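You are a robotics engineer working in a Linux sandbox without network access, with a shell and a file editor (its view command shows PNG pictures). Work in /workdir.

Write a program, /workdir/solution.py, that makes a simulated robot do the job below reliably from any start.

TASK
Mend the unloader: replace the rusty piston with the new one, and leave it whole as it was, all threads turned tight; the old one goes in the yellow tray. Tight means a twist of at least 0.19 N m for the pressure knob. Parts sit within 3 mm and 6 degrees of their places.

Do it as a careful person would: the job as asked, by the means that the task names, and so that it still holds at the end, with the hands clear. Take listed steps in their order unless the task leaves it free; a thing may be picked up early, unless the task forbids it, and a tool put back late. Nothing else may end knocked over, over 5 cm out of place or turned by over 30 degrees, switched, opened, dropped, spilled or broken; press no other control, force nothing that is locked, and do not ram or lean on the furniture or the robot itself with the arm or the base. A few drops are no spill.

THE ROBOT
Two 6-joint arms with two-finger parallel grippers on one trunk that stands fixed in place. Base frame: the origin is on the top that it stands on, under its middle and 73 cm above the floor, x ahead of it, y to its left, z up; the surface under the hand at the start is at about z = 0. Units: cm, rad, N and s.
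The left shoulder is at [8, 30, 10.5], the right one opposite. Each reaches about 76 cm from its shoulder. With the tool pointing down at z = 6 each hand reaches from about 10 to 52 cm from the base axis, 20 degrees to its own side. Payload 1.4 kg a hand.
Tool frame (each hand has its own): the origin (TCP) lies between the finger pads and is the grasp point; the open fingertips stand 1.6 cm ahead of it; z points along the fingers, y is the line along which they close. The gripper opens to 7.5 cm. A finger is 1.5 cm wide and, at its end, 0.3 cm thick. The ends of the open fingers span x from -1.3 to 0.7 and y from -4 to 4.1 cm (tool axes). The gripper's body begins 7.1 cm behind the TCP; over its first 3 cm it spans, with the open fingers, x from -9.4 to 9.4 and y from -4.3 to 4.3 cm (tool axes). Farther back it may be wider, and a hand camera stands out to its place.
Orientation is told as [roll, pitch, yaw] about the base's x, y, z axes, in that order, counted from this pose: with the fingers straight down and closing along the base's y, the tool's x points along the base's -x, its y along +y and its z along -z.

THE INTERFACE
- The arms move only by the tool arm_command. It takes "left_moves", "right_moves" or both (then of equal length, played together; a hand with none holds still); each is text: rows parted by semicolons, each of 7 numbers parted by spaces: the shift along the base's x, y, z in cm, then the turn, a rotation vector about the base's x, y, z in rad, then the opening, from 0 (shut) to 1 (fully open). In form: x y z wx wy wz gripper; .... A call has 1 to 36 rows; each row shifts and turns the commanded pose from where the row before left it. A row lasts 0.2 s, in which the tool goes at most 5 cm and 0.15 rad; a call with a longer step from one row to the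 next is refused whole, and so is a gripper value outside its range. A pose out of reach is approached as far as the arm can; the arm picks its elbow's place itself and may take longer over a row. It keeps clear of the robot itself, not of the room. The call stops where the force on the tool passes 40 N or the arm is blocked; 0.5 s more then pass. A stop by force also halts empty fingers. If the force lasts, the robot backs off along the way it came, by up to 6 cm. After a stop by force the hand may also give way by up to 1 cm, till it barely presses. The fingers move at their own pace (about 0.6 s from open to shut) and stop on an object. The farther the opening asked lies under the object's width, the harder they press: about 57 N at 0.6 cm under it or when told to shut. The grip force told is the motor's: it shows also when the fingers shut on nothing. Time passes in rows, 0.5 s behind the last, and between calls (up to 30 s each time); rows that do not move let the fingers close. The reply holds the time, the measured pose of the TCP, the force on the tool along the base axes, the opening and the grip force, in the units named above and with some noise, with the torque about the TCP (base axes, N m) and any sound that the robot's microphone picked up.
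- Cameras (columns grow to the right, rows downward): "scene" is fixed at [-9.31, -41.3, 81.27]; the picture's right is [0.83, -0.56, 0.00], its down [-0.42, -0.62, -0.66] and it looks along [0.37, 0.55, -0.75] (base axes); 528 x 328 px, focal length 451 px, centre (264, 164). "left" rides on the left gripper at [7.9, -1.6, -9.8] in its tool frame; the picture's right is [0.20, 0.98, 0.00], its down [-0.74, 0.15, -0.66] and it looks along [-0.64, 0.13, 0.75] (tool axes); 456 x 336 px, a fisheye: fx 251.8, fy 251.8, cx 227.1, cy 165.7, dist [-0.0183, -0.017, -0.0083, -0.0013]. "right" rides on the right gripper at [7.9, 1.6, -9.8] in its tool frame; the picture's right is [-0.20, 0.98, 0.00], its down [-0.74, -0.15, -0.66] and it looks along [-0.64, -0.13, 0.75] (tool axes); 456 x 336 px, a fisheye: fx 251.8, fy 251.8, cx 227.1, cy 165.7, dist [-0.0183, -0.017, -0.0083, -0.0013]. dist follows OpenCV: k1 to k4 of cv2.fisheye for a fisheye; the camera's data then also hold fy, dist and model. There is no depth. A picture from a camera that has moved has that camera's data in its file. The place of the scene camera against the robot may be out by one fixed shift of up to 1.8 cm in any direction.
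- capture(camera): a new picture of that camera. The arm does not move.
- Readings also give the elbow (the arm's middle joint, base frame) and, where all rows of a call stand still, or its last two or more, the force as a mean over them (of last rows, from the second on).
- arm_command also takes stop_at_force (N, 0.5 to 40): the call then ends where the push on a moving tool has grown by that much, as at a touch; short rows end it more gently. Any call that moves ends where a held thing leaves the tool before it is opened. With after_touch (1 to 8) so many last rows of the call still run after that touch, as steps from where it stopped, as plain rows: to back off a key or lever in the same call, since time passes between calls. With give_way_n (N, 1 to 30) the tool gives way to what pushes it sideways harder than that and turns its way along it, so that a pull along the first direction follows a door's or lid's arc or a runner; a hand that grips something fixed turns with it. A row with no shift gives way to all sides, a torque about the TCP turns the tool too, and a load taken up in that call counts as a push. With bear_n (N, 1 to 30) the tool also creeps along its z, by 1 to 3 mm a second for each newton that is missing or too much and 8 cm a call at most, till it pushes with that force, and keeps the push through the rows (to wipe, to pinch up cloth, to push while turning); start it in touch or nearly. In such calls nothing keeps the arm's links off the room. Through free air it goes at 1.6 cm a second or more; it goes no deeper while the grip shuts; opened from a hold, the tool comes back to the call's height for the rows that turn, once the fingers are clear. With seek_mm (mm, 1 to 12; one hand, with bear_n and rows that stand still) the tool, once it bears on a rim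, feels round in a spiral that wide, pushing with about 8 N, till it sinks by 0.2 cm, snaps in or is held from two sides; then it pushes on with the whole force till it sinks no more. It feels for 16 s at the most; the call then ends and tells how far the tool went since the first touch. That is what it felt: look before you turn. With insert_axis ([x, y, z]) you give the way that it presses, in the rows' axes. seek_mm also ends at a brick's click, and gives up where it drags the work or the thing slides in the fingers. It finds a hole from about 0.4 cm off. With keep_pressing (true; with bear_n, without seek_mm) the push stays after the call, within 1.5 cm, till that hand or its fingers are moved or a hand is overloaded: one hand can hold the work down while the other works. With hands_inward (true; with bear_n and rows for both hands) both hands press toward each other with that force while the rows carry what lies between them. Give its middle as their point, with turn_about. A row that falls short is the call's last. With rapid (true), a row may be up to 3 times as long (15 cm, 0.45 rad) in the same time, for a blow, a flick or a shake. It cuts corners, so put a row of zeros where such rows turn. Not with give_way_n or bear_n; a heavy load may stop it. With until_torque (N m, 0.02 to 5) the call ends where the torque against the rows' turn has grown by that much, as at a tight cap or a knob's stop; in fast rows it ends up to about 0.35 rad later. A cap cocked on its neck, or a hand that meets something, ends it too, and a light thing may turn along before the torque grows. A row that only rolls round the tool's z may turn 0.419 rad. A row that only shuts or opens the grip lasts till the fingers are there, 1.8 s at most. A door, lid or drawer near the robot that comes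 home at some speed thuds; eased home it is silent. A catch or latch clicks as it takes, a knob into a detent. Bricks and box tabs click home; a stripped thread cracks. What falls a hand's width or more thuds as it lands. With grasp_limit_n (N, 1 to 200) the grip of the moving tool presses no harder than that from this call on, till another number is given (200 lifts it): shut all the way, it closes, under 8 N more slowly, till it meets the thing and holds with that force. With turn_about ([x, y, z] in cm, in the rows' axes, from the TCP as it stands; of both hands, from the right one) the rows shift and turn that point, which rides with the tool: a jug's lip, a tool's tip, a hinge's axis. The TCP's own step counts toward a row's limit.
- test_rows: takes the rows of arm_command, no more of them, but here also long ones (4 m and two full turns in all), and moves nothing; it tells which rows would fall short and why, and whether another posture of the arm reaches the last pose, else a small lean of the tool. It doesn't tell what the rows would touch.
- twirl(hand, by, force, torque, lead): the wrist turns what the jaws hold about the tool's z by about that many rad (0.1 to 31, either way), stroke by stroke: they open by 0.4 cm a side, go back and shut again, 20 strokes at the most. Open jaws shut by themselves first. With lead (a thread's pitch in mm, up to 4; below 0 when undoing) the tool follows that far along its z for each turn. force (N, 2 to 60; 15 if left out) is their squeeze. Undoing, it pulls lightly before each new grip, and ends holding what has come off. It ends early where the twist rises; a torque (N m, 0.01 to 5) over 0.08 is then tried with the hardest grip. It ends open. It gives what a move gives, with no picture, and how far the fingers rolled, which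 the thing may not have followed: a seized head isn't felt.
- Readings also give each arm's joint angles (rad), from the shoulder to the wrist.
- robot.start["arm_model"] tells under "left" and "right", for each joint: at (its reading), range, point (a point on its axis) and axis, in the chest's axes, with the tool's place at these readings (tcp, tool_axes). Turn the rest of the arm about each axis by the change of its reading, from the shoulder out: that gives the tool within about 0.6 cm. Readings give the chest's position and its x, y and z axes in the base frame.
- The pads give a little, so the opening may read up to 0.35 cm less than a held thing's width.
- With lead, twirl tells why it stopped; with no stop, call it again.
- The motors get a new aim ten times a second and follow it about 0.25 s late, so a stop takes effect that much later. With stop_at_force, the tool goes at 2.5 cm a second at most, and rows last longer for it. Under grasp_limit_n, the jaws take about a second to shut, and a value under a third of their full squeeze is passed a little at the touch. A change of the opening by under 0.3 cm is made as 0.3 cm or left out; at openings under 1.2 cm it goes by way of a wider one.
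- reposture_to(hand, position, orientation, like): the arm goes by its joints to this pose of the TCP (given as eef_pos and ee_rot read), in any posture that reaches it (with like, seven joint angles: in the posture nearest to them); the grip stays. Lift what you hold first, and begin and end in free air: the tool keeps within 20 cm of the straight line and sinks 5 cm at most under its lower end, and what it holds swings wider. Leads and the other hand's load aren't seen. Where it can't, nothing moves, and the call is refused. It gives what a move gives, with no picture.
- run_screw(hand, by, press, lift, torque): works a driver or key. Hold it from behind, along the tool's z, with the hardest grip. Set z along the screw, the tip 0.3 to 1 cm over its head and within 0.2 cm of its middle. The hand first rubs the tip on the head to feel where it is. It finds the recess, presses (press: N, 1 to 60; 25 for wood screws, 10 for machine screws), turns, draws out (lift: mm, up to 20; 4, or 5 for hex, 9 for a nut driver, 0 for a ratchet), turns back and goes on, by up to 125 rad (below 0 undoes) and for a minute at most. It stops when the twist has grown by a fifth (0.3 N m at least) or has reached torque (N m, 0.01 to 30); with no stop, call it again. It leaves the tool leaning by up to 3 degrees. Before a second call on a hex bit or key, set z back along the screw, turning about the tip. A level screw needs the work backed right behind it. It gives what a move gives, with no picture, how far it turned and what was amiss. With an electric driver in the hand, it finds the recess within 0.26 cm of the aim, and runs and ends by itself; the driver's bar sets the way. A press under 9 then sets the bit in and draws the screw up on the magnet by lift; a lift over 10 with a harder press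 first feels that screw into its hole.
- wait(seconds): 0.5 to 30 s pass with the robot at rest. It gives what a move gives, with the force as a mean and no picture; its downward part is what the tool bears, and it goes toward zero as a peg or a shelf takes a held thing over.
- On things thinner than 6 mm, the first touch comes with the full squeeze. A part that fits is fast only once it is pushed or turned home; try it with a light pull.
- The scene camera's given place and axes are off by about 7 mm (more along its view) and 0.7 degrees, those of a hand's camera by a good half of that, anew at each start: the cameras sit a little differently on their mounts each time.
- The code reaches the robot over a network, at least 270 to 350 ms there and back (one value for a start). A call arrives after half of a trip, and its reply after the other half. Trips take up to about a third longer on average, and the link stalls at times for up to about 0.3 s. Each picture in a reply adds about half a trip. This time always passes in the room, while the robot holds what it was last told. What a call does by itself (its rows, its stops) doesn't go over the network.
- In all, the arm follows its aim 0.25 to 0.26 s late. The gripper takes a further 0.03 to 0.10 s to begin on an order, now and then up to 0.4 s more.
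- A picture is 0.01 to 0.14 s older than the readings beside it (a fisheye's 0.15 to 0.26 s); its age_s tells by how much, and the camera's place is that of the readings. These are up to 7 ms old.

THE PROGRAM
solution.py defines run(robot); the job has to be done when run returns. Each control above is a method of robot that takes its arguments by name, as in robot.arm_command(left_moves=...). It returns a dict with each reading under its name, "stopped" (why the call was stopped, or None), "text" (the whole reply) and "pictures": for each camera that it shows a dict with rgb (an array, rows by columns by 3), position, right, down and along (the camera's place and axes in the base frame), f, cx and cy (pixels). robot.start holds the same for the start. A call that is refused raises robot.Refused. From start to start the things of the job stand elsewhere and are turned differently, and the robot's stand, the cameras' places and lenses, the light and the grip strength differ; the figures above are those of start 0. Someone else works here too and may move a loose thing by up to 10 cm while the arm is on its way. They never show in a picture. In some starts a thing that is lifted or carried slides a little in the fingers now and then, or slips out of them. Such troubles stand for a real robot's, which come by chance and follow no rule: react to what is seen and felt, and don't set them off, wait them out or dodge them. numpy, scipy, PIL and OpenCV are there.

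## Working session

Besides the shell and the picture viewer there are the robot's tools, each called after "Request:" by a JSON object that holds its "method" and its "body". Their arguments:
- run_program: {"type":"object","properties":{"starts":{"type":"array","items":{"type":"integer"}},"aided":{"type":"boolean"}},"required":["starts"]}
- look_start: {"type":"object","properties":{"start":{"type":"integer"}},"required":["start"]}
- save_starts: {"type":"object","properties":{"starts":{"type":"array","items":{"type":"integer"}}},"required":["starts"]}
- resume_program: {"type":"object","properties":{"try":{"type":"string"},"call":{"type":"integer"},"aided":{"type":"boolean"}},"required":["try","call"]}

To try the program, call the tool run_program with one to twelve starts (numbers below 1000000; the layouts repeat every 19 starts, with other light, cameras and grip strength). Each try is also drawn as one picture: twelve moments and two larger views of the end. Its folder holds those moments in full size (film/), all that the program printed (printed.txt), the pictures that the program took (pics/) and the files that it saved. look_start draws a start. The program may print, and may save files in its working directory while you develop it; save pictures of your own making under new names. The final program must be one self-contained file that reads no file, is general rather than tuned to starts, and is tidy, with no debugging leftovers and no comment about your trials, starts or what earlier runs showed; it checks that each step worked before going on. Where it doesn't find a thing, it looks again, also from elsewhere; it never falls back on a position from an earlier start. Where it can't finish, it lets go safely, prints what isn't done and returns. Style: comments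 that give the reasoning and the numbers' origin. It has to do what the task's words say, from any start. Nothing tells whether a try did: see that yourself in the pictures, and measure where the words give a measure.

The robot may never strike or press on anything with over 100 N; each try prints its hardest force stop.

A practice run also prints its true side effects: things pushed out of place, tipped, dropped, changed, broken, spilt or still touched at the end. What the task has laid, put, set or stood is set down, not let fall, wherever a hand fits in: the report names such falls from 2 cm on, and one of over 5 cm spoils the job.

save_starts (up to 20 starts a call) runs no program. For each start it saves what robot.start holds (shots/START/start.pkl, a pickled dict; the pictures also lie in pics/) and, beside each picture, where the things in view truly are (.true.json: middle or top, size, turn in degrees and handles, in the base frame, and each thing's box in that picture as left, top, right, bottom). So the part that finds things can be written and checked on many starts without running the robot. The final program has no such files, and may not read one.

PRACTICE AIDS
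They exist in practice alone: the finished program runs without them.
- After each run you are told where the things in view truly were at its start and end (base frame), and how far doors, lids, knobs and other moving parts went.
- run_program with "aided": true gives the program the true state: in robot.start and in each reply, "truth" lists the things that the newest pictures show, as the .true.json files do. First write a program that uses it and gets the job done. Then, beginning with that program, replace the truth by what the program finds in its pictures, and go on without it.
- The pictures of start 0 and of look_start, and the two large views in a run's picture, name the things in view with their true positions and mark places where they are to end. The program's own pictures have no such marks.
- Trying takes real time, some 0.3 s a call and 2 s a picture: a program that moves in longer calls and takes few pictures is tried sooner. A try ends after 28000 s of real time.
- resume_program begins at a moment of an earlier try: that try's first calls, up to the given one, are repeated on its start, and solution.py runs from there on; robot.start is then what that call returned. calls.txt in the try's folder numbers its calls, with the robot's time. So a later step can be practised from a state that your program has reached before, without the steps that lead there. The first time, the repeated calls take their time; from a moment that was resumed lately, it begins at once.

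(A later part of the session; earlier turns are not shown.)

```bash
cd /workdir && awk 'length > 120 {print FILENAME": "FNR": "length}' sol.py; python - <<'E'
import ast,re
src=open('sol.py').read()
t=ast.parse(src)
names=set()
for n in ast.walk(t):
    if isinstance(n,(ast.FunctionDef,ast.ClassDef)): names.add(n.name)
    elif isinstance(n,ast.alias): names.add(n.asname or n.name)
for n in t.body:
    if isinstance(n,ast.Assign):
        for x in ast.walk(n.targets[0]):
            if isinstance(x,ast.Name): names.add(x.id)
for n in sorted(names):
    if len(re.findall(r'\b'+re.escape(n)+r'\b',src))<2: print('unused',n)
# unused args / locals
for f in ast.walk(t):
    if isinstance(f,ast.FunctionDef):
        loads={x.id for x in ast.walk(f) if isinstance(x,ast.Name) and isinstance(x.ctx,ast.Load)}
        stores={x.id for x in ast.walk(f) if isinstance(x,ast.Name) and isinstance(x.ctx,ast.Store)}|{a.arg for a in f.args.args}
        u=stores-loads-{'_','self'}
        if u: print(f.name,u)
E
grep -n -i -E "#.*(trial|start [0-9]|run [0-9]|earlier|debug|tried|logs)" sol.py; cat harness.py | head -150; cat build.py
```

```text
unused run

# ======================= practice harness (never part of the final file) =======================
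import pickle as _pk, contextlib as _cl, traceback as _tb, time as _tm, json as _js
np.set_printoptions(suppress=True,precision=2,linewidth=200)
_NAMES={'knob':'pressure knob','spring':'blue spring','guide':'piston guide','rusty piston':'rusty piston','new piston':'new piston'}
class _H: log=[]; truth={}; seen={}; job=None; t=0; valve=None; views=[]; n=0
class _Proxy:
    def __init__(s,r,replay=None):
        s.r=r; s.Refused=getattr(r,'Refused',Exception); s.replay=replay or []; s.start=s.replay.pop(0)[2] if replay else r.start
        _H.log.append(('start',{},s.start)); s.note(s.start)
    def note(s,o):
        if o.get('truth') is not None and o.get('pictures'):
            _H.seen={t['name']:t for t in o['truth'] if not(t['name']=='leaflet' and abs(t['centre'][1])>25)}; _H.truth.update(_H.seen)
            if _H.valve is None and 'pressure knob' in _H.seen: _H.valve=at(_H.seen['pressure knob']['centre'],0)
    def __getattr__(s,name):
        def call(**kw):
            o=s.replay.pop(0)[2] if s.replay else getattr(s.r,name)(**kw)
            if _H.t>2000 or _tm.process_time()>900: raise RuntimeError('CAP')
            _H.n+=1; _H.log.append((name,kw,o)); s.note(o); _H.t=o.get('time',_H.t)
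            if name=='arm_command':
                k='left' if 'left_moves' in kw else 'right'; rows=kw[k+'_moves'].split(';')
                a=_H.job and [a for a in _H.job.arms if a.side==k][0]
                extra=[x for x in o if 'out of reach' in x or 'sound' in x or 'heard' in x or 'microphone' in x]
                print(f'   #{_H.n} t{o["time"]} {k[0]} n{len(rows)} {o[k+"_eef_pos"]} {o[k+"_ee_rot"]} F{o[k+"_force"]} Tz{o[k+"_wrist_torque"][2]} op{o[k+"_opening"]}',('!! '+str(o['stopped'])) if o['stopped'] else '',('!! '+str([(x,o[x]) for x in extra])) if extra else '')
            return o
        return call
def _to_world(p): return np.array(p,float)-_H.valve+_H.job.bench.valve.foot
def _true(part,seen=True):
    t=(_H.seen if seen else _H.truth).get(_NAMES[part.name])
    return None if t is None else (_to_world(t['centre']),t['tilt'])
_HH={'new piston':2.2,'rusty piston':2.2,'spring':1.6,'guide':1.05,'knob':3.}
def _mid(p,s): return s.foot+_HH[p.name]*s.axis
def _wrap(cls,name,after=None):
    f=getattr(cls,name)
    def g(*a,**k):
        nm=' '.join(getattr(x,'name',getattr(x,'side',x)) for x in a[1:] if isinstance(x,(Part,Arm,str)))
        if after is None: print(f'> {name} {nm} #{_H.n} t{_H.t}')
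        r=f(*a,**k)
        if after: after(r,*a)
        return r
    setattr(cls,name,g)
def _after_look(v,job,*a):
    v.index=_H.n; arm=a[0] if a else None
    _H.views.append(dict(n=_H.n,eye=v.eye.copy(),axes=v.axes.copy(),mount=v.mount,opening=v.opening,side=arm and arm.side,tool=arm and arm.tool(),
        load=arm and arm.load and (arm.load.sections,arm.load.foot,arm.load.axis),
        parts=[(p.name,p.place,p.solid and (p.solid.foot,p.solid.axis)) for p in job.parts],
        bench=job.bench and dict(valve=(job.bench.valve.foot,job.bench.valve.yaw),tray=job.bench.tray and tuple(job.bench.tray),leaflet=tuple(job.bench.leaflet))))
    if arm is not None and arm.load is not None and _H.valve is not None:
        p=[p for p in job.parts if p.place=='hand'][0]; t=_true(p)
        if t: print(f'  HELD {p.name} #{_H.n} true-believed (tool axes)',(t[0]-_mid(p,arm.held()))@arm.tool()[1],'tilt',t[1],'believed',round(np.degrees(arm.held().tilt),1))
def _after_valve(v,job,arm):
    d=_H.views[-1]; print('  VALVEFIX',v.eye-d['eye']); d['eye']=v.eye.copy(); d['tool']=arm.tool()
def _after_cal(r,job,arm): print('  CAL',arm.side,len(arm.sightings),'of',len(r),'dq',np.degrees(arm.offsets),'shift',arm.shift,'mount',arm.mount[0]-arm.told_mount[0])
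def _after_survey(r,job):
    b=job.bench; print('  BENCH valve',b.valve.foot,round(b.valve.yaw,2),'main',job.main.side,'leaflet',b.leaflet.point,b.leaflet.normal,'tray',b.tray and (b.tray.centre,round(np.degrees(b.tray.yaw))))
    if _H.valve is not None:
        L=_H.truth.get('leaflet'); T=_H.truth.get('scrap')
        if L: n=heading(np.radians(L['yaw']+90)); print('  LEAFLET err',round((b.leaflet.point-(_to_world(L['centre'])-9.65*n))@n,1),L['yaw']+90,round(np.degrees(np.arcsin(b.leaflet.normal[1]))))
        if T and b.tray: print('  TRAY err',(b.tray.centre-_to_world(T['top']))[:2],(np.degrees(b.tray.yaw)-T['yaw']+90)%180-90)
for _n in 'bring take_from_valve take_from_bench park scrap insert unscrew screw_on lower_in wiggle survey rest recover locate locate_tray withdraw make_room restore seek_in_valve'.split(): _wrap(Job,_n)
def _after_resight(r,job,view,part,*a):
    t=_true(part) if _H.valve is not None else None
    print('  PART',part.name,f'#{_H.n}',(t[0]-_mid(part,part.solid)) if t else '[0 0 0] unseen','tilt',t and t[1],'believed',round(np.degrees(part.solid.tilt)),'same' if r is True or r is np.True_ else 'CHANGED','at',part.solid.middle)
def _after_locate(r,job,part,*a):
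    if r: _after_resight(True,job,None,part)
_wrap(Job,'resight',_after_resight); _wrap(Job,'locate',_after_locate)
_wrap(Job,'look',_after_look); _wrap(Job,'scene',_after_look); _wrap(Job,'look_at_valve',_after_valve); _wrap(Job,'calibrate',_after_cal); _wrap(Job,'survey',_after_survey)
def _log(name,fmt):
    f=globals()[name]
    def g(*a,**k):
        r=f(*a,**k); m=fmt(r,*a,**k)
        if m: print('  '+m)
        return r
    globals()[name]=g
_log('plan_grasp',lambda r,b,arms,p,s,direct=False: None if direct else f'GRASP {p.name} '+('None' if r is None else f'{r.arm.side} spin {wrapped(r.yaw-r.arm.bearing(s.middle)):.2f} pitch {r.pitch} op {r.opening:.1f}'))
_log('tight_grasp',lambda r,b,arms,p: f'TIGHT {p.name} pinch {r.pinch} margin {r.margin} {r.arm.side} spin {wrapped(r.yaw-r.arm.bearing(p.solid.middle)):.2f} pitch {r.pitch:.2f} op {r.opening:.1f}')
_log('parking_pose',lambda r,b,arm,p,arms: f'SPOT {p.name} {r and (r.point,round(r.spin,2))} pitch {arm.pitch:.2f}')
_log('find_load',lambda r,v,p,s,ax: length(r.middle-s.middle)>.33 and f'SLID {p.name} #{_H.n} {(r.middle-s.middle)@ax}')
_log('find_in_valve',lambda r,v,p,b,*a: f'INVALVE {p.name} #{_H.n} {r[0]:.2f} {r[1] and r[1].foot-b.valve.foot}')
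_log('find_part',lambda r,v,p,b,near,radius,**k: (r[1] is not None or 'fallen' not in k) and f'FOUND {p.name} #{_H.n} r{radius} {r[0]:.2f} {r[1] and (r[1].middle,round(np.degrees(r[1].tilt)))}')
# deliberate drops: drop=<part>:<goal>:<tilt>
_travel=Job.travel
import os as _os
_START=int(_os.getcwd().split('start')[-1]) if 'start' in _os.getcwd() else -1
for _m in list(MODE):
    if _m.startswith(f'{_START}:'): MODE+=['drop='+x for x in _m.split(':',1)[1].split(',')]
def _t(job,arm,goal):
    _travel(job,arm,goal)
    for m in list(MODE):
        if m.startswith('drop=') and arm.load is not None:
            name,g,tilt=m[5:].split(':'); part,goal_=job.steps[0]
            if part.name.split()[0]==name and g==goal_:
                MODE.remove(m); print('  DROP',m); rng=np.random.default_rng(_H.n); pose=arm.pose()
                if float(tilt):
                    if g=='valve': pose=pose._replace(point=pose.point+7*unit(at(arm.base,0)-at(pose.point,0))); job.straight(arm,pose,2.5)
                    for _ in range(30):
                        yaw=rng.uniform(-1.6,1.6); p=Pose(at(pose.point,5 if g=='valve' else 4),yaw,-float(tilt)*rng.choice([-1,1])*heading(arm.bearing(pose.point)+yaw+np.pi/2))
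                        if arm.slack(p)>.05 and job.bench.clearance(arm.skin(p,7))>.8 and route(job.bench,arm,p): _travel(job,arm,p); break
                place=arm.held().middle; arm.empty(); arm.set_grip(part.opening); raise Lost("was dropped on purpose",place)
Job.travel=_t
# let go on the move: RANDOM=<n> picks n of the 8 steps
_RNG=np.random.default_rng(_START+1000); _WHEN=set()
for _m in MODE:
    if _m.startswith('RANDOM='): _WHEN=set(_RNG.choice(8,int(_m[7:]),replace=False)+1)
if any(m.startswith('FLIP=') and str(_START) in m[5:].split(',') for m in MODE): _WHEN=set()
def _t2(job,arm,goal):
    if arm.load is None or len(job.steps) not in _WHEN or arm.other.out: return _t(job,arm,goal)
    poses=route(job.bench,arm,goal)
    if poses is None: return _t(job,arm,goal)
    _WHEN.discard(len(job.steps)); part=[p for p in job.parts if p.place=='hand'][0]
    k=int(_RNG.integers(0,min(len(poses),7) if 'EARLY' in MODE else len(poses))); print('  DROP moving',part.name,job.steps[0][1],k,'of',len(poses))
    load=arm.load; moves=arm.moves
    def opened(rows):
        key=f'{arm.side}_moves'; return {key:';'.join(' '.join(f'{x:.5f}' for x in [*r,(part.width+1.0)/7.5 if i>=min(k,len(rows)-1) else 0]) for i,r in enumerate(rows))}
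    arm.moves=opened
    steps,aim=arm.steps_to(poses[:k+2])
    try: arm.follow(poses[:k+2][:36])
    finally: del arm.moves
    place=arm.held().middle; arm.empty(); arm.set_grip(part.width+1.0); raise Lost("was dropped on purpose",place)
Job.travel=_t2
_straight=Job.straight
def _s2(job,arm,goal,step=1.0):
    if 'EARLY' in MODE and arm.load is not None and len(job.steps) in _WHEN and len(job.steps)>4 and step==.5 and _RNG.random()<.5:
        _WHEN.discard(len(job.steps)); part=[p for p in job.parts if p.place=='hand'][0]
        poses=arm.path(arm.pose(),goal,step); k=int(_RNG.integers(len(poses)//2,len(poses))); print('  DROP lifting',part.name,k,'of',len(poses))
        def opened(rows):
            return {f'{arm.side}_moves':';'.join(' '.join(f'{x:.5f}' for x in [*r,(part.width+1.0)/7.5 if i>=min(k,len(rows)-1) else 0]) for i,r in enumerate(rows))}
        arm.moves=opened
        try: arm.follow(poses[:k+2])
        finally: del arm.moves
        place=arm.held().middle; arm.empty(); arm.set_grip(part.width+1.0); raise Lost("was dropped on purpose",place)
    _straight(job,arm,goal,step)
Job.straight=_s2
_bring=Job.bring
def _b(job,part,goal):
    _bring(job,part,goal)
    m=f'drop={part.name.split()[0]}:steal:0'
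    if goal=='valve' and m in MODE:
        MODE.remove(m); print('  DROP',m); seated=part.solid; _bring(job,part,'bench'); part.place,part.solid='valve',seated
def _flip(job,part,goal):
    _b(job,part,goal)
    if part is job.guide and goal=='bench' and any(m.startswith('FLIP=') and str(_START) in m[5:].split(',') for m in MODE):
        for k in range(7):
            if _H.truth['piston guide']['tilt']>160: print('  FLIPPED'); return
            g=plan_grasp(job.bench,job.nearest(part.solid.middle),part,part.solid)
            if g is None: return
            if not job.take_from_bench(g,part): continue
            arm=g.arm; print('  DROP flip'); rng=np.random.default_rng(_H.n); pose=parking_pose(job.bench,arm,part,[arm]) or arm.pose()
            for _ in range(40):
                yaw=rng.uniform(-1.6,1.6); p=Pose(at(pose.point,7),yaw,-rng.uniform(.4,.9)*rng.choice([-1,1])*heading(arm.bearing(pose.point)+yaw+np.pi/2))
import glob,sys
src=''.join(open(f).read() for f in sorted(glob.glob('/workdir/src/*.py')))
open('/workdir/sol.py','w').write(src)
if len(sys.argv)>1:
    if sys.argv[1]=='final': open('/workdir/solution.py','w').write(src)
    else: open('/workdir/solution.py','w').write(src+f'\nMODE={sys.argv[1:]!r}\n'+open('/workdir/harness.py').read())
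```

```bash
cd /workdir && sed -i 's/^    _straight(job,arm,goal,step)$/    return _straight(job,arm,goal,step)/' harness.py && grep -n "_straight(job" harness.py && for r in 042 047 048 049; do grep -H '!!' runs/${r}_start*/out.txt | cut -c1-260; done | head -30; sed -n 150,200p harness.py
```

```text
132:    return _straight(job,arm,goal,step)
runs/047_start216/out.txt:   #188 t323.7 l n7 [29.75, 12.29, 11.08] [-0.039, 0.012, -0.701] F[-0.7, 0.2, -0.8] Tz-0.03 op0.0 !! stopped in row 7 (left hand): the held thing left the tool; the commanded pose is now the measured one 
runs/047_start218/out.txt:   #338 t594.0 l n1 [8.99, 13.58, 2.61] [0.019, -0.691, -0.038] F[0.1, 0.3, 0.7] Tz-0.01 op5.55  !! [('left hand out of reach, approached as far as the arm can', "row 1 (row 1: the arm would meet the robot's body; short by 0.4 cm and 
runs/047_start218/out.txt:   #343 t600.0 l n7 [8.99, 13.58, 2.55] [0.016, -0.693, -0.037] F[-0.1, -0.4, 0.2] Tz0.01 op5.55  !! [('left hand out of reach, approached as far as the arm can', "row 1 (row 1: the arm would meet the robot's body; short by 0.6 cm and
runs/047_start219/out.txt:   #138 t254.7 l n11 [25.17, -6.34, 12.88] [-0.033, -0.066, -0.516] F[0.6, -0.1, -0.3] Tz0.04 op3.86  !! [('heard', 'thud')]
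runs/047_start220/out.txt:   #141 t242.7 l n16 [33.32, 18.83, 9.5] [0.0, -0.042, -1.435] F[-0.6, 0.4, 0.4] Tz0.02 op3.87  !! [('heard', 'thud')]
runs/047_start225/out.txt:   #166 t269.1 r n11 [17.8, -9.74, 12.77] [0.001, -0.028, 1.183] F[0.6, 1.0, 0.7] Tz0.0 op2.04  !! [('heard', 'thud')]
runs/048_start227/out.txt:   #177 t303.2 l n7 [34.56, 1.89, 10.24] [0.007, -0.014, 0.203] F[-0.8, 1.8, -1.7] Tz0.03 op0.0 !! stopped in row 6 (left hand): the held thing left the tool; the commanded pose is now the measured one 
runs/048_start230/out.txt:   #240 t397.6 l n1 [19.48, 12.9, 2.93] [-0.117, -0.714, -0.291] F[1.3, -1.0, 1.5] Tz0.12 op5.54  !! [('left hand out of reach, approached as far as the arm can', "row 1 (row 1: the arm would meet the robot's body; short by 0.4 cm and
runs/048_start230/out.txt:   #241 t398.6 l n1 [19.5, 12.92, 2.93] [-0.117, -0.714, -0.289] F[0.8, -3.2, 3.2] Tz0.16 op5.54  !! [('left hand out of reach, approached as far as the arm can', "row 1 (row 1: the arm would meet the robot's body; short by 0.8 cm and
runs/048_start230/out.txt:   #242 t399.6 l n1 [19.5, 12.92, 2.93] [-0.119, -0.714, -0.289] F[-0.7, -1.3, 2.7] Tz0.18 op5.54  !! [('left hand out of reach, approached as far as the arm can', "row 1 (row 1: the arm would meet the robot's body; short by 0.7 cm an
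runs/048_start230/out.txt:   #243 t400.6 l n1 [19.5, 12.92, 2.92] [-0.119, -0.714, -0.289] F[0.7, -1.5, 2.7] Tz0.21 op5.54  !! [('left hand out of reach, approached as far as the arm can', "row 1 (row 1: the arm would meet the robot's body; short by 0.7 cm and
runs/048_start230/out.txt:   #244 t401.6 l n1 [19.5, 12.92, 2.92] [-0.119, -0.714, -0.289] F[0.9, -1.9, 2.7] Tz0.21 op5.54  !! [('left hand out of reach, approached as far as the arm can', "row 1 (row 1: the arm would meet the robot's body; short by 0.7 cm and
runs/048_start230/out.txt:   #245 t402.6 l n1 [19.5, 12.92, 2.92] [-0.119, -0.714, -0.289] F[0.5, -1.9, 2.0] Tz0.21 op5.54  !! [('left hand out of reach, approached as far as the arm can', "row 1 (row 1: the arm would meet the robot's body; short by 0.8 cm and
runs/048_start230/out.txt:   #246 t403.6 l n1 [19.5, 12.92, 2.92] [-0.119, -0.714, -0.289] F[0.5, -1.7, 1.2] Tz0.2 op5.54  !! [('left hand out of reach, approached as far as the arm can', "row 1 (row 1: the arm would meet the robot's body; short by 0.7 cm and 
runs/048_start230/out.txt:   #247 t404.6 l n1 [19.5, 12.92, 2.92] [-0.119, -0.714, -0.289] F[-0.2, -2.0, 2.7] Tz0.2 op5.54  !! [('left hand out of reach, approached as far as the arm can', "row 1 (row 1: the arm would meet the robot's body; short by 0.7 cm and
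runs/048_start230/out.txt:   #248 t405.6 l n1 [19.5, 12.92, 2.92] [-0.119, -0.714, -0.289] F[-0.1, -0.9, 2.6] Tz0.21 op5.54  !! [('left hand out of reach, approached as far as the arm can', "row 1 (row 1: the arm would meet the robot's body; short by 0.7 cm an
runs/048_start230/out.txt:   #249 t406.6 l n1 [19.5, 12.92, 2.92] [-0.119, -0.714, -0.289] F[0.5, -2.3, 2.2] Tz0.18 op5.54  !! [('left hand out of reach, approached as far as the arm can', "row 1 (row 1: the arm would meet the robot's body; short by 0.7 cm and
runs/048_start230/out.txt:   #250 t407.6 l n1 [19.5, 12.92, 2.92] [-0.119, -0.714, -0.289] F[0.4, -1.2, 1.8] Tz0.15 op5.54  !! [('left hand out of reach, approached as far as the arm can', "row 1 (row 1: the arm would meet the robot's body; short by 1.0 cm and
runs/048_start230/out.txt:   #417 t622.3 l n7 [23.48, 7.1, 14.84] [-0.019, -0.004, -0.975] F[1.0, 0.1, -0.4] Tz0.0 op5.41  !! [('heard', 'thud')]
runs/049_start239/out.txt:   #143 t251.0 l n6 [24.54, 15.6, 12.47] [-0.01, -0.037, -1.529] F[0.4, -1.0, 1.4] Tz-0.05 op3.83  !! [('heard', 'thud')]
runs/049_start239/out.txt:   #207 t567.8 r n36 [6.9, 16.78, 12.75] [-0.199, -0.11, 2.798] F[-0.5, -4.1, -1.6] Tz0.01 op7.5  !! [('right hand out of reach, approached as far as the arm can', 'row 34 (row 34: the arm would meet the other arm; short by 0.5 cm and
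runs/049_start240/out.txt:   #241 t411.2 l n8 [19.71, 12.79, 12.69] [0.042, 0.058, -2.104] F[-1.1, 0.6, -1.5] Tz0.0 op3.85  !! [('heard', 'thud')]
runs/049_start245/out.txt:   #92 t184.2 r n8 [20.84, -3.82, 16.38] [0.005, -0.023, 2.359] F[1.6, 2.6, 1.2] Tz0.03 op5.4  !! [('heard', 'thud')]
runs/049_start245/out.txt:   #350 t609.8 l n4 [7.63, -16.05, 8.14] [-0.014, 0.475, 0.068] F[0.7, -0.8, 2.2] Tz0.03 op7.1  !! [('left hand out of reach, approached as far as the arm can', "row 1 (row 1: the arm would meet the robot's body; short by 0.3 cm and 0
runs/049_start245/out.txt:   #351 t610.9 l n1 [7.63, -16.05, 8.14] [-0.014, 0.475, 0.068] F[0.2, 0.8, 1.4] Tz0.02 op7.1  !! [('left hand out of reach, approached as far as the arm can', "row 1 (row 1: the arm would meet the robot's body; short by 3.7 cm and 0.
runs/049_start245/out.txt:   #352 t611.9 l n1 [7.63, -16.05, 8.14] [-0.014, 0.475, 0.068] F[0.9, 0.5, 1.2] Tz0.03 op7.1  !! [('left hand out of reach, approached as far as the arm can', "row 1 (row 1: the arm would meet the robot's body; short by 3.6 cm and 0.
runs/049_start245/out.txt:   #353 t612.9 l n1 [7.63, -16.05, 8.15] [-0.014, 0.475, 0.068] F[-0.1, 0.6, 1.0] Tz0.02 op7.1  !! [('left hand out of reach, approached as far as the arm can', "row 1 (row 1: the arm would meet the robot's body; short by 3.7 cm and 0
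runs/049_start245/out.txt:   #354 t613.9 l n1 [7.63, -16.05, 8.15] [-0.014, 0.475, 0.068] F[0.2, -0.4, 1.9] Tz0.04 op7.1  !! [('left hand out of reach, approached as far as the arm can', "row 1 (row 1: the arm would meet the robot's body; short by 3.6 cm and 0
runs/049_start245/out.txt:   #355 t614.9 l n1 [7.63, -16.05, 8.15] [-0.014, 0.475, 0.068] F[0.3, -0.2, 0.8] Tz-0.01 op7.1  !! [('left hand out of reach, approached as far as the arm can', "row 1 (row 1: the arm would meet the robot's body; short by 3.6 cm and 
runs/049_start245/out.txt:   #357 t617.1 l n1 [7.63, -16.05, 8.15] [-0.014, 0.475, 0.068] F[-0.5, 0.2, 1.1] Tz-0.01 op7.1  !! [('left hand out of reach, approached as far as the arm can', "row 1 (row 1: the arm would meet the robot's body; short by 3.7 cm and 
                yaw=rng.uniform(-1.6,1.6); p=Pose(at(pose.point,7),yaw,-rng.uniform(.4,.9)*rng.choice([-1,1])*heading(arm.bearing(pose.point)+yaw+np.pi/2))
                if arm.slack(p)>.05 and job.bench.clearance(arm.skin(p,7))>.8 and route(job.bench,arm,p) and arm.permits(p): _travel(job,arm,p); break
            place=arm.held().middle; arm.empty(); arm.set_grip(part.opening); job.recover(part,at(place,0))
Job.bring=_flip
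_init=Job.__init__
def _i(s,r): _H.job=None; _init(s,r); _H.job=s
Job.__init__=_i
_run=run
def run(robot):
    replay=None
    for m in MODE:
        if m.startswith('replay='): f,n=m[7:].split(':'); replay=_pk.load(open(f'/workdir/{f}/log.pkl','rb'))['log'][:int(n)+1]
    with open('out.txt','w',buffering=1) as h, _cl.redirect_stdout(h):
        t0=_tm.process_time()
        try: _run(_Proxy(robot,replay)); print('END')
        except Exception: print('CRASH',_tb.format_exc())
        finally:
            print('cpu',round(_tm.process_time()-t0),'t',_H.t,'calls',_H.n)
            _pk.dump(dict(log=_H.log,views=_H.views,valve=_H.valve),open('log.pkl','wb'))
    print([l.strip()[:150] for l in open('out.txt') if not l.startswith((' ','>'))][-3:])
```

```bash
cd /workdir && python build.py final && python -c "import solution; print('ok')"
```

```text
ok
```

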